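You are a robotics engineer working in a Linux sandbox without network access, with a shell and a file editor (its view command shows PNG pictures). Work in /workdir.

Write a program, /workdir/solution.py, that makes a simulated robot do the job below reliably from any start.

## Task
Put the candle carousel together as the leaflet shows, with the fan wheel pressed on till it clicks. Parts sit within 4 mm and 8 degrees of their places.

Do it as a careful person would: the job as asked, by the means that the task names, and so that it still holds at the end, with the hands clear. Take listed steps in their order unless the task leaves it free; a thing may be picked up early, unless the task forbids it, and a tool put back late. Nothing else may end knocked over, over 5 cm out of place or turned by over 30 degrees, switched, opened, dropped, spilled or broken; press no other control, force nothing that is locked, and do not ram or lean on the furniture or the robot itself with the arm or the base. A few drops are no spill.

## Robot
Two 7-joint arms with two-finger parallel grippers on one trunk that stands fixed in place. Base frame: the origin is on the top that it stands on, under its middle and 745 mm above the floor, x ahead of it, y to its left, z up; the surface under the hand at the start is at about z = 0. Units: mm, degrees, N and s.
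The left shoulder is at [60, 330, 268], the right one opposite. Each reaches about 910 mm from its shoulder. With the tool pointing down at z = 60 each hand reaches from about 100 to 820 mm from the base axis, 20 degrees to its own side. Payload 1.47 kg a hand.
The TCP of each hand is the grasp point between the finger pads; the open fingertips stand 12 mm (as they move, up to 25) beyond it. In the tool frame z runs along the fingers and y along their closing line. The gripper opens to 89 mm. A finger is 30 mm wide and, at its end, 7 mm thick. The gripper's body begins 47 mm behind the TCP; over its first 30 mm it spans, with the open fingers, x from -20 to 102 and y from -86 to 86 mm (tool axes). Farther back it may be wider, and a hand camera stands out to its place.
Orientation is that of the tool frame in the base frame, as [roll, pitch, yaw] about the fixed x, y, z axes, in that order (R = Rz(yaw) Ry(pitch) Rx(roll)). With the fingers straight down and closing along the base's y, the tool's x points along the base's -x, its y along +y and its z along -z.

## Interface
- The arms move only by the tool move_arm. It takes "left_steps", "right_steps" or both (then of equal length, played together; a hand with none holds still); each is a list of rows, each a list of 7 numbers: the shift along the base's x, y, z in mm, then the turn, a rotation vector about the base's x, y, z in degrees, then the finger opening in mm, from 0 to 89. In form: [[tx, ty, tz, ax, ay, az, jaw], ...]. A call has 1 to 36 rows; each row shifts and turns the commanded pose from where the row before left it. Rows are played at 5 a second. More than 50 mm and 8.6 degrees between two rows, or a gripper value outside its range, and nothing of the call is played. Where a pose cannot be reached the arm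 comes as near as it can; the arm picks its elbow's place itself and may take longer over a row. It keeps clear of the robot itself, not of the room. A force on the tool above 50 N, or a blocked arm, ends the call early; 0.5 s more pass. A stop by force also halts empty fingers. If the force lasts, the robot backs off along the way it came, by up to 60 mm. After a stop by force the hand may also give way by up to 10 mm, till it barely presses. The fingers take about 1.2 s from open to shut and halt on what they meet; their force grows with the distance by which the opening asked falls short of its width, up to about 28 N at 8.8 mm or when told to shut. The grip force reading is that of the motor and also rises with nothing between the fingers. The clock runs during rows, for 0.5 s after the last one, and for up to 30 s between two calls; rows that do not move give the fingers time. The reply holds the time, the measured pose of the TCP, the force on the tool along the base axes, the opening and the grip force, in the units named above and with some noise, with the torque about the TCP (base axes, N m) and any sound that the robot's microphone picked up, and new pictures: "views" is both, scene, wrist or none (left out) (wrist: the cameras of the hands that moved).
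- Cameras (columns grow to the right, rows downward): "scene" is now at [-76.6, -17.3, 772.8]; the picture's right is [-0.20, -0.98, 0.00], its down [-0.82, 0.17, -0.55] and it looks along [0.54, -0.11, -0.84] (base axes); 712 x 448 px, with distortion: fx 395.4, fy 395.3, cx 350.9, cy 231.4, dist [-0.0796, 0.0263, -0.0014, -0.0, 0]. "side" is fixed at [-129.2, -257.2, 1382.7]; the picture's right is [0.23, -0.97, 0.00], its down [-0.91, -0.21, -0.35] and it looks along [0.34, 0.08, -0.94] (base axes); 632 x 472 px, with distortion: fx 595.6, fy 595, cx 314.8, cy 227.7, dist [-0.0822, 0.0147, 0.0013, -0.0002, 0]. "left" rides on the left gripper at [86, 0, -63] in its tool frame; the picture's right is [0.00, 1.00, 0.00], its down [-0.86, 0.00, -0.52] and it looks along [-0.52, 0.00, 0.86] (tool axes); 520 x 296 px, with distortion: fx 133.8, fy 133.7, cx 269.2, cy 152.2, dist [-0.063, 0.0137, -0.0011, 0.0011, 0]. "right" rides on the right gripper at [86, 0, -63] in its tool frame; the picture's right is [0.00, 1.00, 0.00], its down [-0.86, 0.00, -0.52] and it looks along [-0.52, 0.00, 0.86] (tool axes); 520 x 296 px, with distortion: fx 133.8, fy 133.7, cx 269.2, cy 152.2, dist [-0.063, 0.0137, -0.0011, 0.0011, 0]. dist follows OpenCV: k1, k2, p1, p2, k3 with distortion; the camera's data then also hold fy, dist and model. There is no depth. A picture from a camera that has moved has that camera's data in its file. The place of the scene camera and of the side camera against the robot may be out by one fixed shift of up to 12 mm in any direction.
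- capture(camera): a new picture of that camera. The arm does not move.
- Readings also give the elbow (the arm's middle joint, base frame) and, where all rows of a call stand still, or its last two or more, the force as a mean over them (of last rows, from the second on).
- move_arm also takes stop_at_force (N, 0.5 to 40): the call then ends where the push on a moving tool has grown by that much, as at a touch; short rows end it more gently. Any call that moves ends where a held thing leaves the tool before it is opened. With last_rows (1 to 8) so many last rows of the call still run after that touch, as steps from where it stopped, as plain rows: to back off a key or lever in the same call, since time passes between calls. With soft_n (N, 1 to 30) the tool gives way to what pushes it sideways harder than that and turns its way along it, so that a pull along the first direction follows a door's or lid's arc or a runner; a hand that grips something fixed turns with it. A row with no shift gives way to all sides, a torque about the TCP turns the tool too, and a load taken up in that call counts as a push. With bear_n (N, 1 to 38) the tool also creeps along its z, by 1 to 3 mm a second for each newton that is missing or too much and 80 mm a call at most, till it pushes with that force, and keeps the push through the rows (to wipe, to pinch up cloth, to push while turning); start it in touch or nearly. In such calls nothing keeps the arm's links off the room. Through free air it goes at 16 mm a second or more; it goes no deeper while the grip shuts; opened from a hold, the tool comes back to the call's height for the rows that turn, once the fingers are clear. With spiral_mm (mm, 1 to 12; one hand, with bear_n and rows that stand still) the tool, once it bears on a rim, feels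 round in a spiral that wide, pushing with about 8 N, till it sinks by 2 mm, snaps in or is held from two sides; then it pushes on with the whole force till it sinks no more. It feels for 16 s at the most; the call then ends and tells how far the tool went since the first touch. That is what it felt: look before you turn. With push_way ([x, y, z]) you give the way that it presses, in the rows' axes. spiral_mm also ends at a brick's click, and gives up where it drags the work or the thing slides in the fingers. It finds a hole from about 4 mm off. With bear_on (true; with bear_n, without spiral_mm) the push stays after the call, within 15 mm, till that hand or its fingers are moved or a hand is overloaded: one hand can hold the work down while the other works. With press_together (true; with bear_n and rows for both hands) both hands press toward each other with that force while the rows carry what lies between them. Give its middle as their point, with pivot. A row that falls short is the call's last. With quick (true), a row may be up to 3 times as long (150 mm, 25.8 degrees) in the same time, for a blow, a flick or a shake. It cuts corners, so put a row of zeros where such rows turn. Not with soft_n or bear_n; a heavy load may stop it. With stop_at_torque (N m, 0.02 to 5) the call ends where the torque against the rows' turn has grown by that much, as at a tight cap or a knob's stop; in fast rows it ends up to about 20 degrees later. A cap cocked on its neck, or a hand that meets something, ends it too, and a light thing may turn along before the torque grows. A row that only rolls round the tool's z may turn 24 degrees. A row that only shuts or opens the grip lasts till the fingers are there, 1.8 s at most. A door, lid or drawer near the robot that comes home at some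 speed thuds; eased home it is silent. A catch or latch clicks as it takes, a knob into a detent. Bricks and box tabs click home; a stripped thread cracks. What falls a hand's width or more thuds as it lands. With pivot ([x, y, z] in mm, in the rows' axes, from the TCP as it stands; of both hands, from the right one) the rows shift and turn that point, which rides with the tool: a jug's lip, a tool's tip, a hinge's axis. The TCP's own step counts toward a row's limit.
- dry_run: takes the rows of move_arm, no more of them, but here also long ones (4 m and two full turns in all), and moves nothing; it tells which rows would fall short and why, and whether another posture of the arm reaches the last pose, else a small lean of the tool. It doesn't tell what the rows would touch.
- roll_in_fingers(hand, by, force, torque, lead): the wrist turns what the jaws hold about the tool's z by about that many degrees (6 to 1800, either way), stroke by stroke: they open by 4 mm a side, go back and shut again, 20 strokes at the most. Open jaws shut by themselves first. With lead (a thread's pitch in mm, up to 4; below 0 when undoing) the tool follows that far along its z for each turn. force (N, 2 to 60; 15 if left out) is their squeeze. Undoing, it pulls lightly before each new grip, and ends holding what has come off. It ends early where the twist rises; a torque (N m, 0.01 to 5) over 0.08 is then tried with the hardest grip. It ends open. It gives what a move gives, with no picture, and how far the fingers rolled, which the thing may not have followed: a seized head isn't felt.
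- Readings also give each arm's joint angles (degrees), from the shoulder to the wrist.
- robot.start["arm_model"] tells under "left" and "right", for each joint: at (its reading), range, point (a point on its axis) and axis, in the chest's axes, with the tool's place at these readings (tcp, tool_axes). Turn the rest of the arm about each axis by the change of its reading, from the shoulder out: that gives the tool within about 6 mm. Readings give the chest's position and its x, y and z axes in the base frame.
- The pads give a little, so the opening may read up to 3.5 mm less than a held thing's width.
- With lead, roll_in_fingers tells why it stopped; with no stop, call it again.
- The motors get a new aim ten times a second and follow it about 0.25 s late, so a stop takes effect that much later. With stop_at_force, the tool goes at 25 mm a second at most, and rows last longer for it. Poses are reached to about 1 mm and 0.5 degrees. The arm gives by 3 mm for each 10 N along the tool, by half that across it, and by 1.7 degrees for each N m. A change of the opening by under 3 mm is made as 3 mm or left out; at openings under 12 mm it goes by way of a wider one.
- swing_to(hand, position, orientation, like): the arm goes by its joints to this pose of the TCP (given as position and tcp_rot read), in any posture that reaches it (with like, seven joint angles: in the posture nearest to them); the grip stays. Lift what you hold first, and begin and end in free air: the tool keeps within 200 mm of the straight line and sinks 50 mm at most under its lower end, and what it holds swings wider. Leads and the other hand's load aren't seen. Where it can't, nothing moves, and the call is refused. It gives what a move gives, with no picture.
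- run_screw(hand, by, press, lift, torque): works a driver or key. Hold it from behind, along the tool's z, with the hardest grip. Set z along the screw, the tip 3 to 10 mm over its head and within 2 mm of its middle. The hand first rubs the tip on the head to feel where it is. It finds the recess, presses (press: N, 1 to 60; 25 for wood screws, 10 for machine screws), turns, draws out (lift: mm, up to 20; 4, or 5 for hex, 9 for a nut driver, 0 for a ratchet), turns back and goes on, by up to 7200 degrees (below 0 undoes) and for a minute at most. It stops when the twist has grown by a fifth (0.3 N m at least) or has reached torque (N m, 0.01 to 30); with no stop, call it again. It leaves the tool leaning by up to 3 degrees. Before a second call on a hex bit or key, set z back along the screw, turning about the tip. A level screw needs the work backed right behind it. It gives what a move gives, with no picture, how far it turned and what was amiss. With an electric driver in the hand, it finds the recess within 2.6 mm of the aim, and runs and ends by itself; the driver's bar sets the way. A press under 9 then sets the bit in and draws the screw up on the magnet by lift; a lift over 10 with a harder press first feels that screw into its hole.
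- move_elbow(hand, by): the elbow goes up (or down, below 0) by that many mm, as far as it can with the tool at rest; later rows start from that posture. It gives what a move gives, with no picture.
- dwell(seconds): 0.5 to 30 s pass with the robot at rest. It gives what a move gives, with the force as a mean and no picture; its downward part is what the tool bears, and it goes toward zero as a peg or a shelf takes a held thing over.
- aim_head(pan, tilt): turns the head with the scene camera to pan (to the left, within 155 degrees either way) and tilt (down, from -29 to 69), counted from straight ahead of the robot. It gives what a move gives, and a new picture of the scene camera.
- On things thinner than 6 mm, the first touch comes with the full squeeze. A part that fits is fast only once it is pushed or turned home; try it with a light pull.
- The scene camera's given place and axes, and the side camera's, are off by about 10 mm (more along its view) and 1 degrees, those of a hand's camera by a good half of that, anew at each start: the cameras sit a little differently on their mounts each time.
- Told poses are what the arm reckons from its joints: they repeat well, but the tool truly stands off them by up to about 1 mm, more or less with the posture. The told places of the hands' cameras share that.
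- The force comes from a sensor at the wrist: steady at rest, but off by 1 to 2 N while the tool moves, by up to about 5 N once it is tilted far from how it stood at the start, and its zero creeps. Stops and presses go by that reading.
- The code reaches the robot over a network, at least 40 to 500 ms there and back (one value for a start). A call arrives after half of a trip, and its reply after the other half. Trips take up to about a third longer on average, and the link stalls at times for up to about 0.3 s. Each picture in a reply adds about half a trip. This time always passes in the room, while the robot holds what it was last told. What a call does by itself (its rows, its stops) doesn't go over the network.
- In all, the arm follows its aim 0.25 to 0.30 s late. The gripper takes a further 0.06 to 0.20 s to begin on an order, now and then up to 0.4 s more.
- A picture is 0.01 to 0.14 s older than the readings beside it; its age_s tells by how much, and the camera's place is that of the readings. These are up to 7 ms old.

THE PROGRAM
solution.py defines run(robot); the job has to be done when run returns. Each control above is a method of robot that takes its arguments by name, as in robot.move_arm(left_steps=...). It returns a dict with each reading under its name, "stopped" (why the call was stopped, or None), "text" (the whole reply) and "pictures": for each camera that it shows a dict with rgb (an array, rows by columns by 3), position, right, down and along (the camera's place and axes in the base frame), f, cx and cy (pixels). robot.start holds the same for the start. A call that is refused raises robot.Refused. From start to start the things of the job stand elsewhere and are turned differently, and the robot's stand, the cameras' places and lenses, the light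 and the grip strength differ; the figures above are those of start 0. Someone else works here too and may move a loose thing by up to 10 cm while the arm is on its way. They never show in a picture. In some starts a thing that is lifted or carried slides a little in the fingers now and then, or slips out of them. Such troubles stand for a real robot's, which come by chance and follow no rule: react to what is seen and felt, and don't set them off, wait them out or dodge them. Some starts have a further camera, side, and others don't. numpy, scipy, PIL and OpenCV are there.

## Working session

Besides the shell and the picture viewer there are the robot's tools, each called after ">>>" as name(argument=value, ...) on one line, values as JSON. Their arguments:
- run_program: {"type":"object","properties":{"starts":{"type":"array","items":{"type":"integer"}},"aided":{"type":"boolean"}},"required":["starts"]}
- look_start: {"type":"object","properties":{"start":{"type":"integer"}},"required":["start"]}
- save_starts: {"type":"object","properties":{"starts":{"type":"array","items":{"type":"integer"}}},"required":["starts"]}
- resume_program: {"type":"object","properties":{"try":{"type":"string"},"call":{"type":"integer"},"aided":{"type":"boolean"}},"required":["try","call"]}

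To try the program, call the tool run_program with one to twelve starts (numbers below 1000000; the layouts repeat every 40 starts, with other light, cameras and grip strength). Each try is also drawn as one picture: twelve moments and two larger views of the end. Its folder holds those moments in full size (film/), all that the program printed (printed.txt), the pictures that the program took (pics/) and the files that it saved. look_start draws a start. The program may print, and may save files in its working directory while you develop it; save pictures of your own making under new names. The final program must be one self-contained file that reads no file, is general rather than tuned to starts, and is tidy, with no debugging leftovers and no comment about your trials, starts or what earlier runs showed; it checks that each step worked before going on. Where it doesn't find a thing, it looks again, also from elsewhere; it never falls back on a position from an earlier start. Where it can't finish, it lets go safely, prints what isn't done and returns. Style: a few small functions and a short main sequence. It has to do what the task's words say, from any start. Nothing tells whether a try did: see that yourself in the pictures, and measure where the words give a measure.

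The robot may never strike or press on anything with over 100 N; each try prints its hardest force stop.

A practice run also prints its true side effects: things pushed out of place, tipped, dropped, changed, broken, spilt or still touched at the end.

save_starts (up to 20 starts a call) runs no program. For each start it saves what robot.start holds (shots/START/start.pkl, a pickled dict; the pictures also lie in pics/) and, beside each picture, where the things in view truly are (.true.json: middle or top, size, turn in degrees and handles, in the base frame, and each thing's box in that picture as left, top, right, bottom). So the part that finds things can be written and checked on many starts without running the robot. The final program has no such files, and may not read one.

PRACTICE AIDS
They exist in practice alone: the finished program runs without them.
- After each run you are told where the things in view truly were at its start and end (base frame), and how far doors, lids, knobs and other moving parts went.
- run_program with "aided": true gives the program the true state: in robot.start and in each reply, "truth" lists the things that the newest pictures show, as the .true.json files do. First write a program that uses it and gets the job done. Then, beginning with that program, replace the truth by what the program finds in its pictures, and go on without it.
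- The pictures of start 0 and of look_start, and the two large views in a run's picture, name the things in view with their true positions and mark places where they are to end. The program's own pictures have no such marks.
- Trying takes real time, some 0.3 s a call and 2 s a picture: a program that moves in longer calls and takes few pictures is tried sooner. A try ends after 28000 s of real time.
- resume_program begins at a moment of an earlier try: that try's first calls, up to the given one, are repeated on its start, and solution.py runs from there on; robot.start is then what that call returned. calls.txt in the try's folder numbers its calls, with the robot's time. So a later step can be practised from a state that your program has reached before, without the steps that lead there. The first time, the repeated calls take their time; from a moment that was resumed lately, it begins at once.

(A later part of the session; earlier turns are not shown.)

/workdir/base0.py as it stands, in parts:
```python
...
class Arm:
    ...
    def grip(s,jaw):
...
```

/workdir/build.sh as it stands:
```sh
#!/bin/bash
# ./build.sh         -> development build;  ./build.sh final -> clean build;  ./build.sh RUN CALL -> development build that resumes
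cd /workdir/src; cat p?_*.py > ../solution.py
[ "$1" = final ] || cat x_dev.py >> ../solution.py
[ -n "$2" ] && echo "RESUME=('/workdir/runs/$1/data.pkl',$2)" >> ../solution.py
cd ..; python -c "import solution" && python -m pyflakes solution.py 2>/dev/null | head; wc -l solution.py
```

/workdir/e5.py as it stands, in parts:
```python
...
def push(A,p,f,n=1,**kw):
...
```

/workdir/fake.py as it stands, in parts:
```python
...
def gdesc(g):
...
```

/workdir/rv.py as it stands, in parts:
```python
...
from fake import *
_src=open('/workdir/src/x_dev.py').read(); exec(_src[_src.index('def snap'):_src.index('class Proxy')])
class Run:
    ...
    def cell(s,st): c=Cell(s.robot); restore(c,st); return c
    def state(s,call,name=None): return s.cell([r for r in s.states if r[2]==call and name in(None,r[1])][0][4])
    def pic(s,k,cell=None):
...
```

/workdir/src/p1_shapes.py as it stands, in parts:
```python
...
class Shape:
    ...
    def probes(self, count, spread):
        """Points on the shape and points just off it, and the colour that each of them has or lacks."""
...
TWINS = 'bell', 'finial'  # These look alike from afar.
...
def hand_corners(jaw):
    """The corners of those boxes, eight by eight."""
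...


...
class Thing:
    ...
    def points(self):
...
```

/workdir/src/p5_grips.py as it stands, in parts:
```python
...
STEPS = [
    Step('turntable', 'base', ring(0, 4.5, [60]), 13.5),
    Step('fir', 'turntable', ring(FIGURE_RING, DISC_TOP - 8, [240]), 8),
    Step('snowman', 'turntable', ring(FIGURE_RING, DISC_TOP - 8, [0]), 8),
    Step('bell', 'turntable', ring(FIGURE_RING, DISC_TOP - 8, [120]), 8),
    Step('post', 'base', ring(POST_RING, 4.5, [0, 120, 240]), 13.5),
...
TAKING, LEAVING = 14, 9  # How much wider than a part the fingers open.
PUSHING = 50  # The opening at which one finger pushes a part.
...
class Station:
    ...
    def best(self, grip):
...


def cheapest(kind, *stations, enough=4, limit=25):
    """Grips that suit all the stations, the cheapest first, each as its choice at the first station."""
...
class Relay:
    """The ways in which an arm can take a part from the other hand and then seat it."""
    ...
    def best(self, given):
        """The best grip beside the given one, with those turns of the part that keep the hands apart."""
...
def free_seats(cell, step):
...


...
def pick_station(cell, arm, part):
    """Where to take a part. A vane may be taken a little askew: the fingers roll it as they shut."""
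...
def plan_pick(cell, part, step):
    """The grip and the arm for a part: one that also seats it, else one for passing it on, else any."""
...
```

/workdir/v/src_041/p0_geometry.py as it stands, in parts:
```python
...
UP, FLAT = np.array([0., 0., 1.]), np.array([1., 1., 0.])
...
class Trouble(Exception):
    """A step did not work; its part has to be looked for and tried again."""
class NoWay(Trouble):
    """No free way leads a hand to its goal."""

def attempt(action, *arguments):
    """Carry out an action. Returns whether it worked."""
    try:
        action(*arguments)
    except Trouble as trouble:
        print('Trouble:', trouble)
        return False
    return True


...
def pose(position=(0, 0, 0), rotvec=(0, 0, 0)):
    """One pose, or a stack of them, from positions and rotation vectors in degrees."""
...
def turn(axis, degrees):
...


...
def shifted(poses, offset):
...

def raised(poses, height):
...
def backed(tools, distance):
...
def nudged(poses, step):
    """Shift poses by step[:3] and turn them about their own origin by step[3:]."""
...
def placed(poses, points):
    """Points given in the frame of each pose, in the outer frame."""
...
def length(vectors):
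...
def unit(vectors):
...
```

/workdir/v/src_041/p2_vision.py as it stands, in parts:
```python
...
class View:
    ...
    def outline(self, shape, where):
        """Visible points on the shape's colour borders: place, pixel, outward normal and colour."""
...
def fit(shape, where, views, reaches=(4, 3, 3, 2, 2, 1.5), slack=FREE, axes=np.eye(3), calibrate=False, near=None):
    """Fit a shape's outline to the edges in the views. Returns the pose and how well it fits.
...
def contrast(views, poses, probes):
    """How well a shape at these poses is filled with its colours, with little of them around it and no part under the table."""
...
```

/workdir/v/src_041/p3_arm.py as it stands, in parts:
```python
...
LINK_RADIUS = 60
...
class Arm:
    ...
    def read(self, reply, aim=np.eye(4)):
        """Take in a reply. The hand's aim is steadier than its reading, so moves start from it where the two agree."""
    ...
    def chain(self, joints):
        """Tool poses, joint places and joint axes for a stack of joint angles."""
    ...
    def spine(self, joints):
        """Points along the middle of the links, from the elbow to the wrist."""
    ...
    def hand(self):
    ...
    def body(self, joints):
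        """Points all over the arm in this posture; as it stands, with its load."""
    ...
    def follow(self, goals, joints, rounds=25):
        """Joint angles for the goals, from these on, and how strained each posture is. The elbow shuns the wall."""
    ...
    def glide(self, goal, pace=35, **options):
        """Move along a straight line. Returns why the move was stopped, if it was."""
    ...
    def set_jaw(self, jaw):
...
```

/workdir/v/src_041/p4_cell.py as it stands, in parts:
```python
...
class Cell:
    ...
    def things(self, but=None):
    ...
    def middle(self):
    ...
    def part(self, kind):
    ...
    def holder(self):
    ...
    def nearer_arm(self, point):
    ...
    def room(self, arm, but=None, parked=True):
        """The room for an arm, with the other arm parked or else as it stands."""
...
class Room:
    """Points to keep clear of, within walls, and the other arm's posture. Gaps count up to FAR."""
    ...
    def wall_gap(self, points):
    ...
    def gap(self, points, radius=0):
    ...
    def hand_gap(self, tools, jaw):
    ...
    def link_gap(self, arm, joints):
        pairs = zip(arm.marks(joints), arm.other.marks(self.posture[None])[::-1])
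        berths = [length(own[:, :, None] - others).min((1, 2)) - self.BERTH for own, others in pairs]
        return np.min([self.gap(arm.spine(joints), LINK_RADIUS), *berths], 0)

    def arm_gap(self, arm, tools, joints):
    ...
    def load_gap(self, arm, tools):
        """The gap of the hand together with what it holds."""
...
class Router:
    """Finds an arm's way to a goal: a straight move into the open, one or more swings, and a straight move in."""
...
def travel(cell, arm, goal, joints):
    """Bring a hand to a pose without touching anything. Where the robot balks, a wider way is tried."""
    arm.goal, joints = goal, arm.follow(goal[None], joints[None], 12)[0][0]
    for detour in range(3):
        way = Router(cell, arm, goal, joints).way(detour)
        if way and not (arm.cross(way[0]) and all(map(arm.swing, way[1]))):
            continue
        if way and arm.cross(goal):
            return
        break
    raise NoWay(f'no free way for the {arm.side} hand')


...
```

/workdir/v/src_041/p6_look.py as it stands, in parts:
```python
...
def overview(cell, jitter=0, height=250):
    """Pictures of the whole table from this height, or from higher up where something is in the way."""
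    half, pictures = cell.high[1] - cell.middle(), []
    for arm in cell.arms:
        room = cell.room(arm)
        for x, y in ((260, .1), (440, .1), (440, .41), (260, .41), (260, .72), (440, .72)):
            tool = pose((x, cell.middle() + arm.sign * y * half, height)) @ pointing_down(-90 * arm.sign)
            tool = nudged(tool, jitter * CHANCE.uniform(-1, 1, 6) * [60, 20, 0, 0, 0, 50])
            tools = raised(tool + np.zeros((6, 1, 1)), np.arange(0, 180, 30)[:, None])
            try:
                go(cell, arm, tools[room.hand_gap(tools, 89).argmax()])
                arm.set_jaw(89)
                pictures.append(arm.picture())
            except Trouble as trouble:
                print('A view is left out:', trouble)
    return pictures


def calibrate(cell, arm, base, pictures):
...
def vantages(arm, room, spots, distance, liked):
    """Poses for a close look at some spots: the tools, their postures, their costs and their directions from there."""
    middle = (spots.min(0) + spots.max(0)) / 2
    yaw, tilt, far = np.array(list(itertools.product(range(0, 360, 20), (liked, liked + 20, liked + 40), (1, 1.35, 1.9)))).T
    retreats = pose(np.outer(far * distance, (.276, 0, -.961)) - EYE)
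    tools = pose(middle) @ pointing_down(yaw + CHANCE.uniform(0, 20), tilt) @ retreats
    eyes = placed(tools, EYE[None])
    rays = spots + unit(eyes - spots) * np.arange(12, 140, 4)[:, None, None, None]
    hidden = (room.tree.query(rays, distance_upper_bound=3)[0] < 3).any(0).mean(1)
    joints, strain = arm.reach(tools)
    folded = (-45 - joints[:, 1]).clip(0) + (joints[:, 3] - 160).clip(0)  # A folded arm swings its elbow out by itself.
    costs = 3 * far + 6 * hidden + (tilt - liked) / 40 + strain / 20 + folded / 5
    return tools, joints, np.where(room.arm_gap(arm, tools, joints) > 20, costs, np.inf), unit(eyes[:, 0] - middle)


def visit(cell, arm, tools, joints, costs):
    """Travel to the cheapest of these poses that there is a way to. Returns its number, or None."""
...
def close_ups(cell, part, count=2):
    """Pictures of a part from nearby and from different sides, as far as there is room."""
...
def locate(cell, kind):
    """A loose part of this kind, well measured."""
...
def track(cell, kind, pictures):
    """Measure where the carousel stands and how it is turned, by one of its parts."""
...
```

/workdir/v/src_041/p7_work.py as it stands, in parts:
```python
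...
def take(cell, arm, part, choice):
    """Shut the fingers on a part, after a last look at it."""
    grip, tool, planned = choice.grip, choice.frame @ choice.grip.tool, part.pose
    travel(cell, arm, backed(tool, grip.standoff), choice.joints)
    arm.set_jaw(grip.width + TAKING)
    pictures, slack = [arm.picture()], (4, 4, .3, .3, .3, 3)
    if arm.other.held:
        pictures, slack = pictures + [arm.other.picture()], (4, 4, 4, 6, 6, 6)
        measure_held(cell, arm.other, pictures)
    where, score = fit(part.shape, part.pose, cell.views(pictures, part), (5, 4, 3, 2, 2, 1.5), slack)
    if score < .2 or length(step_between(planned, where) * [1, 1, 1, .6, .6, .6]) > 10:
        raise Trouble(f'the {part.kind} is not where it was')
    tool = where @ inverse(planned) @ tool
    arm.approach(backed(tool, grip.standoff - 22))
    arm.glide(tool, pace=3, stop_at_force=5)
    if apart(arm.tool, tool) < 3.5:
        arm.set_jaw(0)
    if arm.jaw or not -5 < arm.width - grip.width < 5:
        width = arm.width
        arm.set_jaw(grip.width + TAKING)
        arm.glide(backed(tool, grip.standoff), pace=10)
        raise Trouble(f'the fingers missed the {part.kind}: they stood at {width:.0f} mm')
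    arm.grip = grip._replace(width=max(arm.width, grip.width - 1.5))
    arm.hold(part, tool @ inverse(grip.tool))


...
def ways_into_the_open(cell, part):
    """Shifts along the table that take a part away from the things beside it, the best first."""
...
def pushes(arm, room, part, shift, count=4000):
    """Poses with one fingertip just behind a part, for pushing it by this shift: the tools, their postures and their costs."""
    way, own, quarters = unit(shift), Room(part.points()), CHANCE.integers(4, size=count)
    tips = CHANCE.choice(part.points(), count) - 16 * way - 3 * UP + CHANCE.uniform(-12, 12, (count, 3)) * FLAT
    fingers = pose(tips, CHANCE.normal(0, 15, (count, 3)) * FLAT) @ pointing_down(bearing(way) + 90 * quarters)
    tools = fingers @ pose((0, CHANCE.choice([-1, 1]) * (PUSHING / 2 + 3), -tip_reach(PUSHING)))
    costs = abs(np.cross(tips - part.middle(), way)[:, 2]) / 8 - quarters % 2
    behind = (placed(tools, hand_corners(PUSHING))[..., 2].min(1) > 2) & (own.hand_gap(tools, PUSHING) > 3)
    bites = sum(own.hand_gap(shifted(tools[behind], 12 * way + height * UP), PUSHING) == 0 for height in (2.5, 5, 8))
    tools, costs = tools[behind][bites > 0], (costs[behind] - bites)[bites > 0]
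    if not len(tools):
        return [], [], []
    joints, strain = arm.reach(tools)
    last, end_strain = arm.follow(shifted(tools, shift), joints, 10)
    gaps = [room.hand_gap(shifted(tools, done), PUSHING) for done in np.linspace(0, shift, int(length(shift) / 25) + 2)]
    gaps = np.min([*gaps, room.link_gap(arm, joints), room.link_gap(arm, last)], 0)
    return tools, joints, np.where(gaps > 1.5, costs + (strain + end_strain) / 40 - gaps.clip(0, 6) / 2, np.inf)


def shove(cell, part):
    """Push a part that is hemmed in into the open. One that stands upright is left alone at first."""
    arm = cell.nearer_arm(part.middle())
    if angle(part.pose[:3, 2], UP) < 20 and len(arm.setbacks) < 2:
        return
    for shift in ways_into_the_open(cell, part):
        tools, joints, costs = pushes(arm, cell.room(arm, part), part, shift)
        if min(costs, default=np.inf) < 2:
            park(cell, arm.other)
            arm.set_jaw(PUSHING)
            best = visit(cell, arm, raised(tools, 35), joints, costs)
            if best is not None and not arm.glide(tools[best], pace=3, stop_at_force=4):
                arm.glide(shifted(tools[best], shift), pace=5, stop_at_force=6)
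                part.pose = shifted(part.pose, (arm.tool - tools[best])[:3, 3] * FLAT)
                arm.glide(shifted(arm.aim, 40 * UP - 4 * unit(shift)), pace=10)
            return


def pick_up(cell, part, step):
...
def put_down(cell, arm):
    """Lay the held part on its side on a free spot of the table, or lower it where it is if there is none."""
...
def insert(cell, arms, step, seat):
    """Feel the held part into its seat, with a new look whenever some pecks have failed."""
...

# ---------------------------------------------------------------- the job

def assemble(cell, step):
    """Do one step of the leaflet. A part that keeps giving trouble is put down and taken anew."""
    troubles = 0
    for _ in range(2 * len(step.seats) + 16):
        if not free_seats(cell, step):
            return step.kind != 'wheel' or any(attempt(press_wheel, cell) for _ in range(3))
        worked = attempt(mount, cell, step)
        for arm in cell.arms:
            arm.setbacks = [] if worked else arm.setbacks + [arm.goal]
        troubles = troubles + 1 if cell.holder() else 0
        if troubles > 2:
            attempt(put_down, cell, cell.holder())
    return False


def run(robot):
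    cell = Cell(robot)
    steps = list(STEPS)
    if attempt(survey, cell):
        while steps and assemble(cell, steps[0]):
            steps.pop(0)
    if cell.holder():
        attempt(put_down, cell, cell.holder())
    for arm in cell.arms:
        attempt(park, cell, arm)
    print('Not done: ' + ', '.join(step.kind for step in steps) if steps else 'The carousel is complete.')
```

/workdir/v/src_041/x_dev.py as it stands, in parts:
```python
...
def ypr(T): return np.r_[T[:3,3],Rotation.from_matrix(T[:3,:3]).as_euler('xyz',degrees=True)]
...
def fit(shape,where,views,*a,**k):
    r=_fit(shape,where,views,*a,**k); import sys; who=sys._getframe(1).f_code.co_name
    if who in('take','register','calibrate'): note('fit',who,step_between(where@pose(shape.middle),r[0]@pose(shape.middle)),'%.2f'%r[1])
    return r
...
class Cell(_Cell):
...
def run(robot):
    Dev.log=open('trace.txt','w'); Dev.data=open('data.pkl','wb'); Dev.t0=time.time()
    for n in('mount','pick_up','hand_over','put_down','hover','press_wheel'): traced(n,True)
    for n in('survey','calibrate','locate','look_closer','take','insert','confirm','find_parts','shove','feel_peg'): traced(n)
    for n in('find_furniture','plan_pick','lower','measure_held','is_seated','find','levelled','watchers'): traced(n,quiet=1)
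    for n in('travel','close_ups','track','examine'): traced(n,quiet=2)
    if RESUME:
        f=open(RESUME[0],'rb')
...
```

```bash
cd /workdir; export OMP_NUM_THREADS=1; cp -r src v/src_043; sed -n '/^def examine/,/^def find_table/p' src/p2_vision.py; python - <<'E'
def sub(p,a,b):
    s=open(p).read(); assert s.count(a)==1,(p,a); open(p,'w').write(s.replace(a,b))
sub('src/p4_cell.py','''        return np.min([self.gap(arm.spine(joints), LINK_RADIUS), *berths], 0)
''','''        spine, drift = arm.spine(joints), 3 * (-48 - joints[:, 1]).clip(0, 15)  # A folded arm swings its elbow out by itself.
        return np.min([self.gap(spine, LINK_RADIUS), self.wall_gap(spine) - LINK_RADIUS - drift, *berths], 0)
''')
sub('src/p6_look.py','''(joints[:, 3] - 160).clip(0)  # A folded arm swings its elbow out by itself.
''','''(joints[:, 3] - 160).clip(0)
''')
sub('src/p4_cell.py','''    for detour in range(3):
        way = Router''','''    if cell.room(arm, parked=False).load_gap(arm, goal[None])[0] <= 0:
        raise NoWay(f'the goal of the {arm.side} hand is not free')
    for detour in range(3):
        way = Router''')
sub('src/p6_look.py','''                print('A view is left out:', trouble)
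''','''                print('A view is left out:', trouble)
    if not pictures:
        raise Trouble('no hand gets a view of the table')
''')
sub('src/p7_work.py','''    travel(cell, arm, backed(tool, grip.standoff), choice.joints)
''','''    arm.set_jaw(min(arm.jaw, grip.width + TAKING))
    travel(cell, arm, backed(tool, grip.standoff), choice.joints)
''')
sub('src/p7_work.py','''    gaps = [room.hand_gap(shifted(tools, done), PUSHING) for done in np.linspace(0, shift, int(length(shift) / 25) + 2)]
    gaps = np.min([*gaps, room.link_gap(arm, joints), room.link_gap(arm, last)], 0)
''','''    gaps = [room.hand_gap(shifted(tools, done), PUSHING) for done in np.linspace(0, shift, int(length(shift) / 25) + 2)]
    gaps += [room.hand_gap(shifted(tools, end + height * UP), PUSHING) - 3 for end in (0, shift) for height in (18, 35)]
    gaps = np.min([*gaps, room.link_gap(arm, joints), room.link_gap(arm, last)], 0)
''')
sub('src/p7_work.py','''            best = visit(cell, arm, raised(tools, 35), joints, costs)
            if best is not None and not arm.glide(tools[best], pace=3, stop_at_force=4):
                arm.glide(shifted(tools[best], shift), pace=5, stop_at_force=6)
                part.pose = shifted(part.pose, (arm.tool - tools[best])[:3, 3] * FLAT)
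                arm.glide(shifted(arm.aim, 40 * UP - 4 * unit(shift)), pace=10)
            return
''','''            if (best := visit(cell, arm, raised(tools, 35), joints, costs)) is not None:
                return push(arm, part, tools[best], shift)
''')
sub('src/p7_work.py','''def shove(cell, part):''','''def push(arm, part, tool, shift):
    """Lower a finger behind a part, push the part along, and lift the finger."""
    if arm.glide(tool, pace=3, stop_at_force=4):
        arm.glide(raised(tool, 35), pace=10)
        return
    arm.glide(shifted(tool, shift), pace=5, stop_at_force=6)
    part.pose = shifted(part.pose, (arm.tool - tool)[:3, 3] * FLAT)
    arm.glide(shifted(arm.aim, 35 * UP - 4 * unit(shift)), pace=10)


def shove(cell, part):''')
E
cat > a45.py <<'E'
from rv import *
r=Run('043_start235')
print([(s[1],s[2]) for s in r.states if s[1] in('press_wheel',)])
c=r.state(779,'pick_up'); part=[t for t in c.loose if t.kind=='finial'][0]; step=STEPS[-1]
full=list(c.built)
for label,skip in(('complete',()),('no vanes',('vane',)),('no candles',('vane','candle'))):
    c.built=[t for t in full if t.kind not in skip]
    try: print(label,'grip',plan_pick(c,part,step)[0].cost)
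    except Trouble as e: print(label,e)
    arm=c.nearer_arm(part.middle())
    print([ (s[:2].round(),round(min(pushes(arm,c.room(arm,part),part,s)[2],default=99),1)) for s in ways_into_the_open(c,part)][:20])
c.built=[t for t in full if t.kind in('base','turntable','fir','snowman','bell')]
print('before posts',[x.cost for x in cheapest('finial',pick_station(c,c.arms[0],part))][:3])
print(part.middle(),part.points().min(0),part.points().max(0))
E
python a45.py
```

```text
def examine(kind, where, views):
    """Fit a thing near this pose, trying its lookalikes. Returns the thing, with how sure it is."""
    shape, fixed = SHAPES[kind], kind in FURNITURE
    views = sorted(views, key=lambda view: length(local(view.picture.camera(), placed(where, shape.middle[None]))[0] * [2, 2, 1]))
    starts = where @ pose(shape.middle) @ LOOKALIKES.get(kind, turn('x', [0, 180])) @ pose(-shape.middle)
    reaches, slack, count = ((14, 9, 6, 4, 3, 2, 1.5), UPRIGHT, 12) if fixed else ((4, 3, 3, 2, 2, 1.5), FREE, 4)
    poses, scores = map(np.array, zip(*(fit(shape, start, views[:count], reaches, slack) for start in starts)))
    sure = scores + contrast(views, poses, shape.probes(300, (15, 15, 0) if fixed else 8)) / 2
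    sure += .06 * (poses[:, 2, 2] > .98) - peg_doubt(kind, views, poses)
    return Thing(kind, poses[sure.argmax()], sure.max())


def overlap(thing, other):
    """The share of a thing's surface that lies where the other thing is."""
    return (cKDTree(other.points()).query(thing.points(), distance_upper_bound=4)[0] < 4).mean()


def find(kinds, pictures, known, table, low, high):
    """As many of the listed things as the pictures show in a box, the surest first."""
    found, kinds = [], list(kinds)
    for needed in (.65, .45, .25):
        views = [View(picture, known + found, table) for picture in pictures if kinds]
        offers = [examine(kind, where, views) for kind in dict.fromkeys(kinds)
                  for where in search(kind, views, low, high)[:kinds.count(kind) + 2]]
        for thing in sorted(offers, key=lambda offer: -offer.sure):
            parts = [other for other in known + found if other.kind in KIT]
            if thing.sure > needed and thing.kind in kinds and all(overlap(thing, other) < .3 for other in parts):
                found.append(thing)
                kinds.remove(thing.kind)
    return found


def find_table(pictures):
[('press_wheel', 484)]
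complete there is no room to grip the finial
[(array([-155.,  -42.]), np.float64(inf)), (array([-160.,   -0.]), np.float64(inf)), (array([-116.,  -31.]), np.float64(inf)), (array([-193.,  -52.]), np.float64(inf)), (array([-200.,   -0.]), np.float64(inf)), (array([-120.,   -0.]), np.float64(-2.7)), (array([-155.,   41.]), np.float64(inf)), (array([-193.,   52.]), np.float64(inf)), (array([-80.,  -0.]), np.float64(inf)), (array([-40.,  -0.]), np.float64(inf)), (array([-39., -10.]), np.float64(inf)), (array([-77., -21.]), np.float64(inf)), (array([-39.,  10.]), np.float64(inf)), (array([-35., -20.]), np.float64(inf)), (array([-138.,  -80.]), np.float64(inf)), (array([-173., -100.]), np.float64(inf)), (array([-208., -120.]), np.float64(inf))]
no vanes grip 3.4885613754596694
[(array([-116.,  -31.]), np.float64(inf)), (array([-155.,  -42.]), np.float64(inf)), (array([-160.,   -0.]), np.float64(-3.1)), (array([-193.,  -52.]), np.float64(inf)), (array([-200.,   -0.]), np.float64(-4.7)), (array([-77., -21.]), np.float64(-4.1)), (array([-120.,   -0.]), np.float64(-3.4)), (array([-138.,  -80.]), np.float64(inf)), (array([-173., -100.]), np.float64(inf)), (array([-104.,  -60.]), np.float64(inf)), (array([-80.,  -0.]), np.float64(-5.4)), (array([-40.,  -0.]), np.float64(-5.7)), (array([-208., -120.]), np.float64(inf)), (array([-39., -10.]), np.float64(-1.6))]
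no candles grip 3.4885613754596694
[(array([-116.,  -31.]), np.float64(inf)), (array([-155.,  -42.]), np.float64(inf)), (array([-160.,   -0.]), np.float64(-3.5)), (array([-193.,  -52.]), np.float64(inf)), (array([-200.,   -0.]), np.float64(-2.8)), (array([-77., -21.]), np.float64(inf)), (array([-120.,   -0.]), np.float64(-5.5)), (array([-80.,  -0.]), np.float64(-3.8)), (array([-40.,  -0.]), np.float64(-4.8)), (array([-138.,  -80.]), np.float64(inf)), (array([-104.,  -60.]), np.float64(inf)), (array([-173., -100.]), np.float64(inf)), (array([-39., -10.]), np.float64(-5.0)), (array([-208., -120.]), np.float64(inf))]
before posts [np.float64(4.9533522222908815), np.float64(4.992169971180546), np.float64(7.744104250282128)]
[369.5  50.7   5.9] [360.2  26.4  -3. ] [379.   75.3  14.4]
```

```bash
cd /workdir; export OMP_NUM_THREADS=1; cat > a46.py <<'E'
from rv import *
import sys
rng=np.random.default_rng(1); lying=int(sys.argv[1]); res=[]
for name in('036_start201','036_start203','043_start235','036_start209'):
    r=Run(name); st=[s for s in r.states if s[1]=='mount'][-1]; c=r.cell(st[4]); c.loose=[]
    for a in c.arms: a.held=None
    w=c.part('wheel'); bare=[t for t in c.built if t.kind not in('vane','finial')]; vanes=[Thing('vane',s) for s in w.pose@STEPS[8].seats]
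    F=np.concatenate([t.points() for t in c.fixed+bare[:1]]); F=F[F[:,2]<40]; tree=cKDTree(F[:,:2]); n=0
    while n<13:
        rad,az=rng.uniform(108,215),rng.uniform(0,360)
        T=pose(w.pose[:3,3]*FLAT)@turn('z',az)@pose((rad,0,7*lying))@turn('z',rng.uniform(0,360))@turn('x',85*lying)@pose((0,0,-25*lying)); part=Thing('finial',T); P=part.points()
        if tree.query(P[:,:2])[0].min()<4 or P[:,0].min()<130: continue
        n+=1; c.loose=[part]; out=[]
        for b in (bare+vanes,bare):
            c.built=b; cs=[x.cost for a in c.arms if a.sign*(part.middle()[1]-c.middle())>-260 for x in cheapest('finial',pick_station(c,a,part),enough=1)]
            out.append(min(cs,default=99))
        res.append((rad,az,*out))
res=np.array(res); res=res[res[:,0].argsort()]
print('lying',lying,' '.join('r%.0f/az%.0f:%s%s'%(r,az,'X' if a>13 else '.','X' if b>13 else '.') for r,az,a,b in res))
E
(python a46.py 0 > v/o1.txt 2>&1 &); python a46.py 1; sleep 15; cat v/o1.txt
```

```text
lying 1 r116/az347:XX r118/az76:XX r120/az168:X. r121/az130:XX r123/az354:XX r125/az184:X. r125/az99:XX r125/az159:XX r126/az330:X. r126/az221:XX r127/az175:X. r128/az141:X. r128/az29:X. r129/az88:XX r129/az172:X. r130/az356:X. r130/az127:XX r131/az230:XX r131/az149:X. r131/az116:X. r136/az141:X. r137/az207:X. r137/az3:X. r138/az198:XX r139/az341:X. r139/az35:X. r141/az142:X. r146/az231:XX r149/az181:X. r149/az7:.. r151/az126:X. r153/az239:.. r154/az44:.. r156/az134:X. r161/az350:X. r161/az153:.. r163/az342:.. r163/az42:XX r164/az172:.. r165/az162:.. r167/az333:.. r175/az179:.. r176/az137:.. r178/az218:.. r186/az235:.. r188/az159:.. r197/az23:.. r198/az338:.. r202/az151:.. r206/az185:.. r210/az112:.. r211/az165:..
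```

```bash
cd /workdir; sleep 45; cat v/o1.txt
```

```text
lying 0 r112/az67:.. r112/az190:.. r113/az63:.. r113/az25:X. r114/az139:.. r115/az231:.. r115/az19:X. r116/az347:X. r119/az228:.. r120/az73:.. r120/az168:X. r121/az130:.. r122/az80:.. r122/az139:.. r123/az354:.. r124/az295:.. r125/az184:.. r126/az135:.. r128/az141:.. r128/az29:.. r130/az356:.. r131/az230:.. r131/az149:.. r137/az102:.. r137/az207:.. r137/az3:.. r138/az198:.. r139/az35:.. r141/az142:.. r145/az196:.. r147/az161:.. r147/az21:.. r149/az181:.. r149/az7:.. r156/az134:.. r163/az342:.. r163/az42:.. r165/az162:.. r176/az222:.. r178/az218:.. r182/az180:.. r186/az235:.. r188/az159:.. r189/az215:.. r190/az189:.. r191/az191:.. r196/az319:.. r197/az23:.. r198/az140:.. r201/az228:.. r210/az112:.. r211/az145:..
```

```bash
cd /workdir; export OMP_NUM_THREADS=1; sed -n '/^def contrast/,/^def guesses/p' src/p2_vision.py; cat > a47.py <<'E'
from rv import *
import glob
A,B=[],[]
for d in sorted(glob.glob('runs/04[13]_start*'))[1:]:
    r=Run(d[5:]); sts=[s for s in r.states if s[1]=='mount']
    for st in sts:
        c=r.cell(st[4]); n=sum(t.kind=='vane' for t in c.built)
        if c.holder() or not 2<=n<=5: continue
        ks=[st[3]-1,st[3]]; ps=[r.pic(k,c)[1] for k in ks]
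        if ps[0].arm is ps[1].arm: continue
        for part in [t for t in c.built if t.kind=='vane']+[Thing('vane',s) for s in free_seats(c,STEPS[8])]:
            views=[v for v in c.views(ps,part) if v.outline(part.shape,part.pose)]
            if not views: continue
            where,score=fit(part.shape,part.pose,views,(3,2,1.5),(1,1,1,2,2,4))
            (A if part in c.built else B).append((score,contrast(views,where[None],part.shape.probes(300,8))[0]))
A,B=np.array(A),np.array(B); np.set_printoptions(precision=2)
for n,X in(('present',A),('absent',B)):
    print(n,len(X)); print(np.percentile(np.c_[X,X[:,0]+X[:,1]/2],[0,1,5,25,50,75,95,99,100],axis=0).T)
E
python a47.py
```

```text
def contrast(views, poses, probes):
    """How well a shape at these poses is filled with its colours, with little of them around it and no part under the table."""
    points, colours = placed(poses[:, None], probes[0]), probes[1]
    on, off = np.moveaxis(support(views, points, colours + [[NEARBY], [0]]), 1, 0)
    return (on - .7 * off.clip(-.6) - .7).mean(1) + (points[:, 0, :, 2].min(1) + 3).clip(None, 0) / 10


def guesses(kind, views, low, high, count):
present 264
[[ 0.37  0.4   0.44  0.47  0.51  0.53  0.59  0.64  0.66]
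 [-0.38 -0.22 -0.08  0.05  0.12  0.19  0.3   0.35  0.41]
 [ 0.29  0.36  0.45  0.52  0.57  0.62  0.69  0.72  0.75]]
absent 186
[[ 0.02  0.02  0.03  0.04  0.05  0.06  0.08  0.1   0.4 ]
 [-2.37 -2.31 -2.22 -2.09 -1.97 -1.88 -1.67 -1.2  -0.51]
 [-1.17 -1.12 -1.08 -1.   -0.94 -0.88 -0.76 -0.53  0.15]]
```

```bash
cd /workdir; export OMP_NUM_THREADS=1; python - <<'E'
def sub(p,a,b):
    s=open(p).read(); assert s.count(a)==1,(p,a); open(p,'w').write(s.replace(a,b))
p='src/p7_work.py'
sub(p,'''# ---------------------------------------------------------------- the job

def assemble(cell, step):
    """Do one step of the leaflet. A part that keeps giving trouble is put down and taken anew."""
    troubles = 0
''','''# ---------------------------------------------------------------- the job

def clear_ground(cell):
    """Move the finial away if it is where the vanes would leave no room to grip it. Lying, it needs more room."""
    def overhung(part):
        return length((part.middle() - cell.part('base').middle())[:2]) < 165 - 43 * part.pose[2, 2]

    if not cell.holder() and any(part.kind in TWINS and overhung(part) for part in cell.loose):
        if overhung(finial := locate(cell, 'finial')):
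            pick_up(cell, finial, STEPS[-1])
    if cell.holder():
        put_down(cell, cell.holder())


def look_over(cell):
    """Look at the finished carousel. A vane that is not seen in its seat counts as loose again."""
    pictures = close_ups(cell, cell.part('wheel'))
    if not pictures:
        raise Trouble('no hand gets a last view of the carousel')
    track(cell, 'wheel', pictures)
    for vane in [thing for thing in cell.built if thing.kind == 'vane']:
        if fit(vane.shape, vane.pose, cell.views(pictures, vane), (3, 2, 1.5), (1, 1, 1, 2, 2, 4))[1] < .2:
            cell.built.remove(vane)
            cell.loose.insert(0, vane)


def assemble(cell, step):
    """Do one step of the leaflet. A part that keeps giving trouble is put down and taken anew."""
    if step.kind == 'vane':
        attempt(clear_ground, cell, tries=5)
    troubles = 0
''')
sub(p,'''any(attempt(press_wheel, cell) for _ in range(3))''','''attempt(press_wheel, cell, tries=3)''')
sub(p,'''def run(robot):
    cell = Cell(robot)
    steps = list(STEPS)
    if attempt(survey, cell):
        while steps and assemble(cell, steps[0]):
            steps.pop(0)
''','''def build(cell, steps):
    """Do the steps in their order. Returns those that are not done."""
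    return list(itertools.dropwhile(lambda step: assemble(cell, step), steps))


def run(robot):
    cell = Cell(robot)
    undone = build(cell, STEPS) if attempt(survey, cell) else STEPS
    if not undone:
        attempt(look_over, cell)
        undone = build(cell, STEPS[-2:])
''')
sub(p,'''for step in steps) if steps else''','''for step in undone) if undone else''')
sub('src/p0_geometry.py','''def attempt(action, *arguments):
    """Carry out an action. Returns whether it worked."""
    try:
        action(*arguments)
    except Trouble as trouble:
        print('Trouble:', trouble)
        return False
    return True
''','''def attempt(action, *arguments, tries=1):
    """Carry out an action. Returns whether it worked."""
    for _ in range(tries):
        try:
            action(*arguments)
            return True
        except Trouble as trouble:
            print('Trouble:', trouble)
    return False
''')
sub('src/x_dev.py',"'shove','feel_peg')","'shove','feel_peg','push','clear_ground','look_over')")
sub('src/x_dev.py',"if who in('take','register','calibrate')","if who in('take','register','calibrate','look_over')")
E
cat > a42.py <<'E'
from rv import *
r=Run('043_start234')
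c=r.state(95,'mount'); a=c.arms[0]
q=np.array([x for x in r.calls if x[1]==92][0][4][0][0]); a.joints=q; a.tool=a.aim=a.chain(q[None])[0][0]
x=[x for x in r.calls if x[1]==95][0]; p=[x for x in r.calls if x[1]==94][0]
T=pose(p[4][0][1]); T[:3,:3]=Rotation.from_euler('xyz',p[4][0][2],degrees=True).as_matrix(); goal=nudged(T,np.array(x[3]['left_steps']).sum(0)[:6]); j=a.follow(goal[None],np.array([p[4][0][0]]))[0][0]
w=Router(c,a,goal,j).way(0); print(j,w and (ypr(w[0]),w[1],[ (a.wall-a.spine(q[None])[0,:,1]).min()-60 for q in w[1]]))
r=Run('043_start235'); print([s[2] for s in r.states if s[1]=='mount' and 470<s[2]<520])
E
python a42.py
```

```text
[  70.2  -22.3  -14.4  160.9 -101.9   17.4  -68.3] None
[503]
```

```bash
cd /workdir; ./build.sh 043_start235 503
```

```text
1939 solution.py
```

>>> resume_program(try="043_start235", call=503)

```text
start 235: the program ran to its end; ended at 1853 s after 418 calls; force stops 0; side effects: none; picture: runs/044_start235/film.png
truly, at the start (base frame, mm): carousel base middle [388.0, -70.0, 9.0], turned -91.0 degrees; red turntable middle [468.0, 128.0, 87.0], turned -91.0 degrees; wooden fir middle [226.0, 242.0, 31.0], turned -54.0 degrees; wooden snowman middle [372.0, 375.0, 11.0], turned -174.0 degrees; wooden bell middle [543.0, 315.0, 25.0], turned -122.0 degrees; turned post middle [500.0, 223.0, 71.0], turned -91.0 degrees; red candle middle [366.0, 105.0, 41.0], turned -91.0 degrees; turned post middle [471.0, 278.0, 71.0], turned -91.0 degrees; red candle middle [367.0, 165.0, 41.0], turned -91.0 degrees; turned post middle [435.0, 224.0, 71.0], turned -91.0 degrees; red candle middle [368.0, 225.0, 41.0], turned -91.0 degrees; green crown piece middle [347.0, -253.0, 31.0], turned -30.0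 degrees; fan vane middle [205.0, -368.0, 9.0], turned -98.0 degrees; fan vane middle [344.0, -402.0, 29.0], turned 90.0 degrees; fan vane middle [383.0, -501.0, 9.0], turned -179.0 degrees; fan vane middle [592.0, -376.0, 9.0], turned 52.0 degrees
truly, at the end (base frame, mm): carousel base middle [388.0, -70.0, 9.0], turned -91.0 degrees; red turntable middle [389.0, -70.0, 84.0], turned -90.0 degrees; wooden fir middle [404.0, -96.0, 56.0], turned -75.0 degrees; wooden snowman middle [404.0, -43.0, 53.0], turned 14.0 degrees; wooden bell middle [358.0, -70.0, 49.0], turned 36.0 degrees; turned post middle [356.0, -125.0, 68.0], turned -150.0 degrees; red candle middle [431.0, 2.0, 41.0], turned -98.0 degrees; turned post middle [357.0, -14.0, 68.0], turned -19.0 degrees; red candle middle [429.0, -142.0, 41.0], turned -95.0 degrees; turned post middle [453.0, -70.0, 68.0], turned -142.0 degrees; red candle middle [305.0, -69.0, 41.0], turned 140.0 degrees; green crown piece middle [382.0, -58.0, 123.0], turned 29.0 degrees; fan vane middle [330.0, -36.0, 181.0], turned 150.0 degrees; fan vane middle [330.0, -104.0, 181.0], turned -150.0 degrees; fan vane middle [389.0, -2.0, 181.0], turned 90.0 degrees; fan vane middle [447.0, -36.0, 181.0], turned 30.0 degrees
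Trouble: the fingers missed the finial: they stood at 30 mm
Trouble: the fingers missed the finial: they stood at 30 mm
Trouble: the goal of the left hand is not free
Trouble: the left hand did not get to its place
The carousel is complete.
calls 921 pics 73 real 542 cpu 100 built 19
```

```bash
cd /workdir; awk '/mount vane/{exit} {print}' runs/044_start235/trace.txt | grep -v "levelled\|picture\| -> finial" | cut -c1-190 | head -60; echo ...; grep -n -A14 "look_over" runs/044_start235/trace.txt | cut -c1-150 | head -22; grep -n -B8 "not free\|did not get" runs/044_start235/trace.txt | cut -c1-190 | head -40
```

```text
 503    0 clear_ground 
 503    0   locate finial
 503    0     look_closer finial[372.1  74.2   5.7  89.1  55.9  -7.7] s0.49
 513    9   pick_up finial[372.9  72.7   9.8  91.3  53.2  -8.3] s0.58 finial
 513   17     plan_pick finial[372.9  72.7   9.8  91.3  53.2  -8.3] s0.58 finial -> cost 4.4 w16 tip[-0.8  0.  23. ] z[-0.9  0.   0.5] lean 29 R
 515   21     take R finial[372.9  72.7   9.8  91.3  53.2  -8.3] s0.58 cost 4.4 w16 tip[-0.8  0.  23. ] z[-0.9  0.   0.5] lean 29
 521   25       fit take [-1.   0.5 -0.   0.  -0.  -0.2] 0.31
 524   27       !! take the fingers missed the finial: they stood at 30 mm
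 524   27     shove finial[372.9  72.7   9.8  91.3  53.2  -8.3] s0.58
 532   37       push L finial[372.9  72.7   9.8  91.3  53.2  -8.3] s0.58 [ 388.7   94.8   39.8  165.     3.  -165.4]
 533   38         stopped: move_arm stopped in row 11 (left hand): the force on the tool changed by as much as was asked; the commanded pose now lies on the row's line, as far along as t
 534   38     !! pick_up the fingers missed the finial: they stood at 30 mm
 534   38   !! clear_ground the fingers missed the finial: they stood at 30 mm
 534   38 clear_ground 
 534   38   locate finial
 534   38     look_closer finial[372.9  72.7   9.8  91.3  53.2  -8.3] s0.58
 543   46   pick_up finial[372.4  72.3   8.2  86.6  54.7 -11.7] s0.60 finial
 543   54     plan_pick finial[372.4  72.3   8.2  86.6  54.7 -11.7] s0.60 finial -> cost 3.4 w16 tip[-4.4  0.  16.9] z[-1.   0.   0.2] lean 12 R
 545   58     take R finial[372.4  72.3   8.2  86.6  54.7 -11.7] s0.60 cost 3.4 w16 tip[-4.4  0.  16.9] z[-1.   0.   0.2] lean 12
 549   61       fit take [-0.8  0.7 -0.  -0.   0.   0.2] 0.39
 552   63       !! take the fingers missed the finial: they stood at 30 mm
 552   63     shove finial[372.4  72.3   8.2  86.6  54.7 -11.7] s0.60
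 558   70       push L finial[372.4  72.3   8.2  86.6  54.7 -11.7] s0.60 [ 369.7   52.4   33.3 -173.9   11.4  105.7]
 561   75     !! pick_up the fingers missed the finial: they stood at 30 mm
 561   75   !! clear_ground the fingers missed the finial: they stood at 30 mm
 561   75 clear_ground 
 561   75   locate finial
 561   75     look_closer finial[257.1  42.4   8.2  86.6  54.7 -11.7] s0.60
...
364: 913  535 look_over 
365- 917  538   picture 72 R [ 407.9  -84.6  286.1 -179.8   29.9  -39.8] 
366- 919  540   picture 73 R [ 399.9  -77.2  288.3 -179.9   10.   140. ] 
367- 919  540   carousel by wheel [0.4 0.4 0.3]
368: 919  540   fit look_over [ 0.1 -0.1  0.6 -0.1  0.6  0.2] 0.54
369: 919  540   fit look_over [-0.1 -0.5  0.1 -0.4  0.8 -0.5] 0.48
370: 919  541   fit look_over [ 0.3  0.1  0.6 -0.3 -0.3  0.2] 0.57
371: 919  541   fit look_over [-0.2 -0.2  0.3 -0.4  1.5 -0.4] 0.55
372: 919  541   fit look_over [-0.1  0.1  0.6  0.4 -1.3 -0.1] 0.63
373: 919  541   fit look_over [-0.6  0.3  0.9 -0.3 -0.6 -0.5] 0.57
374- 919  541 clear_ground 
375: 921  542 cpu {'travel': 8, 'close_ups': 7, 'examine': 3, 'levelled': 0, 'look_closer': 8, 'locate': 8, 'plan_pick': 51, 'take': 5, 'push': 0, 'sh
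140- 668  213     plan_pick vane[ 572.3 -421.3    2.7  -76.9   -4.4   52.6] s0.85 vane -> cost 6.2 w14 tip[52.   3.7 16. ] z[ 0.  1. -0.] lean 14 R
141- 668  213     take R vane[ 572.3 -421.3    2.7  -76.9   -4.4   52.6] s0.85 cost 6.2 w14 tip[52.   3.7 16. ] z[ 0.  1. -0.] lean 14
142- 674  218       picture 29 R [ 601.3 -385.1   79.3 -166.9   -4.3   52.5] 
143- 674  218       fit take [-0.4 -0.3 -0.  -0.  -0.  -0.1] 0.60
144- 677  220       hold R w13.3 [-0.5 -0.2  0.  -0.   0.   0.1] 
145- 678  222   hover R vane
146- 678  222   hand_over R vane
147- 680  225     take L vane[ 428.  -351.6  177.1  -37.5  -18.7   49.8] s0.85 cost 3.4 w10 tip[12.   0.  13.8] z[ 0.  0. -1.] lean 41
148: 680  225       !! travel the goal of the left hand is not free
149: 680  225       !! take the goal of the left hand is not free
150: 680  225     !! hand_over the goal of the left hand is not free
151: 680  225   !! mount the goal of the left hand is not free
--
234- 773  342     take L vane[ 403.5 -389.5  154.1  -37.3   -8.1   51. ] s0.72 cost 2.3 w10 tip[22.   0.  13.8] z[ 0.  0. -1.] lean 38
235- 778  347       picture 46 L [ 372.7 -350.1  221.4 -143.     7.9 -129.3] 
236- 779  348       picture 47 R [ 465.6 -342.6  183.7   95.6    9.1 -139.1] 
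237- 779  349       hold R w1.6 [ 1.2  1.7 -2.8 -0.1 -0.9 -0.1] 
238- 779  349       measure_held R -> 
239- 779  349       fit take [ 0.  -0.2 -0.   0.3  0.3 -0.2] 0.53
240- 780  349       SHORT L [-12.1   7.3  13.6  -0.6  -0.3   1.1] [ 68.3  38.7   2.9  75.3 -39.3  42.9 -37.9]
241- 781  350       SHORT L [-12.3   7.3  13.7  -0.6  -0.3   1. ] [ 68.3  38.6   2.9  75.3 -39.3  42.9 -37.9]
242: 781  350       !! take the left hand did not get to its place
243: 781  350     !! hand_over the left hand did not get to its place
244: 781  350   !! mount the left hand did not get to its place
```

```bash
cd /workdir; export OMP_NUM_THREADS=1; cat > a42.py <<'E'
from rv import *
r=Run('044_start235')
c=r.state(680,'mount'); L,R=c.arms; part=R.held
ch=Relay(c,L,STEPS[8]).best(R.grip); print(gdesc(R.grip),gdesc(ch.grip),L.width,L.jaw)
tool=part.pose@ch.frame[0]@ch.grip.tool
for back in (0,25,50,ch.grip.standoff):
    g=backed(tool,back)[None]
    print(back,[(n,Room(P).hand_gap(g,L.width).round(1)) for n,P in(('hand',R.hand().points()),('part',part.points()),('body',R.body(R.joints)),('things',np.concatenate([t.points() for t in c.things()])))], c.room(L,parked=False).wall_gap(placed(g,hand_corners(L.width))))
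E
python a42.py; sed -n 152,175p runs/044_start235/trace.txt | cut -c1-170
```

```text
c2.4 w13 tip[52  4 16] z[-0.  1.  0.] x[ 1.  0. -0.] c1.1 w10 tip[12  0 14] z[ 0.  0. -1.] x[-1.  0.  0.] 19.9 20.5
0 [('hand', array([9.2])), ('part', array([4.9])), ('body', array([4.9])), ('things', array([35.]))] [182.8]
25 [('hand', array([10.2])), ('part', array([17.6])), ('body', array([7.6])), ('things', array([35.]))] [201.6]
50 [('hand', array([24.4])), ('part', array([35.])), ('body', array([0.])), ('things', array([35.]))] [220.4]
42.64844883392075 [('hand', array([21.5])), ('part', array([34.8])), ('body', array([0.])), ('things', array([35.]))] [214.9]
 680  225 mount vane
 680  225   hover R vane
 680  226   hand_over R vane
 684  233     take L vane[384.7 183.7 171.8 -71.   -3.9   8.4] s0.85 cost 3.4 w10 tip[12.   0.  13.8] z[ 0.  0. -1.] lean 71
 690  240       picture 30 L [ 383.8  261.6  199.5 -109.     3.7 -171.7] 
 691  241       picture 31 R [ 433.4  199.1  200.4 -161.    -3.8    8.4] 
 691  241       hold R w13.3 [ 0.3 -0.4 -1.4 -0.2  0.4 -0.2] 
 691  241       measure_held R -> 
 691  241       fit take [ 0.4 -0.4  0.8 -3.5 -1.1 -0.3] 0.37
 694  245       hold L w10.5 [-0.8 -0.9 -0.2  3.6 -0.1  0.5] 
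 698  249   hover L vane
 703  256     watchers L [ 416.5  -53.9  206.8 -180.    -0.1 -150.1] -> L R
 704  257     picture 32 L [ 416.   -53.6  235.4  179.9   -0.2 -150. ] 
 705  258     picture 33 R [ 533.2 -153.5  354.9  179.8   44.9  -55.1] 
 705  259     carousel by wheel [0.1 0.1 0.2]
 705  259     fit register [-0.1 -0.  -0.  -0.  -0.   0. ] 0.68
 705  259     fit register [ 0.4 -0.  -0.  -0.   0.  -0. ] 0.52
 705  259     hold L w10.1 [-0.7  0.4  0.7  0.  -0.3  0. ] 
 705  259     measure_held L -> 
 705  259    -> [406.  -59.9 168.    0.   -0.   29.8] L R
 705  259   feel_peg L [406.  -59.9 168.    0.   -0.   29.8]
 707  263     stopped: move_arm stopped in row 11 (left hand): the force on the tool changed by as much as was asked; the commanded pose now lies on the row's line, as fa
 708  263   insert L R vane [406.  -59.9 168.    0.   -0.   29.8]
 710  269     stopped: move_arm stopped in row 25 (left hand): the force on the tool changed by as much as was asked; the commanded pose now lies on the row's line, as fa
```

```bash
cd /workdir; sed -i 's/    if cell.room(arm, parked=False).load_gap(arm, goal\[None\])\[0\] <= 0:/    if cell.room(arm).load_gap(arm, goal[None])[0] <= 0:/' src/p4_cell.py; ./build.sh
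```

```text
1938 solution.py
```

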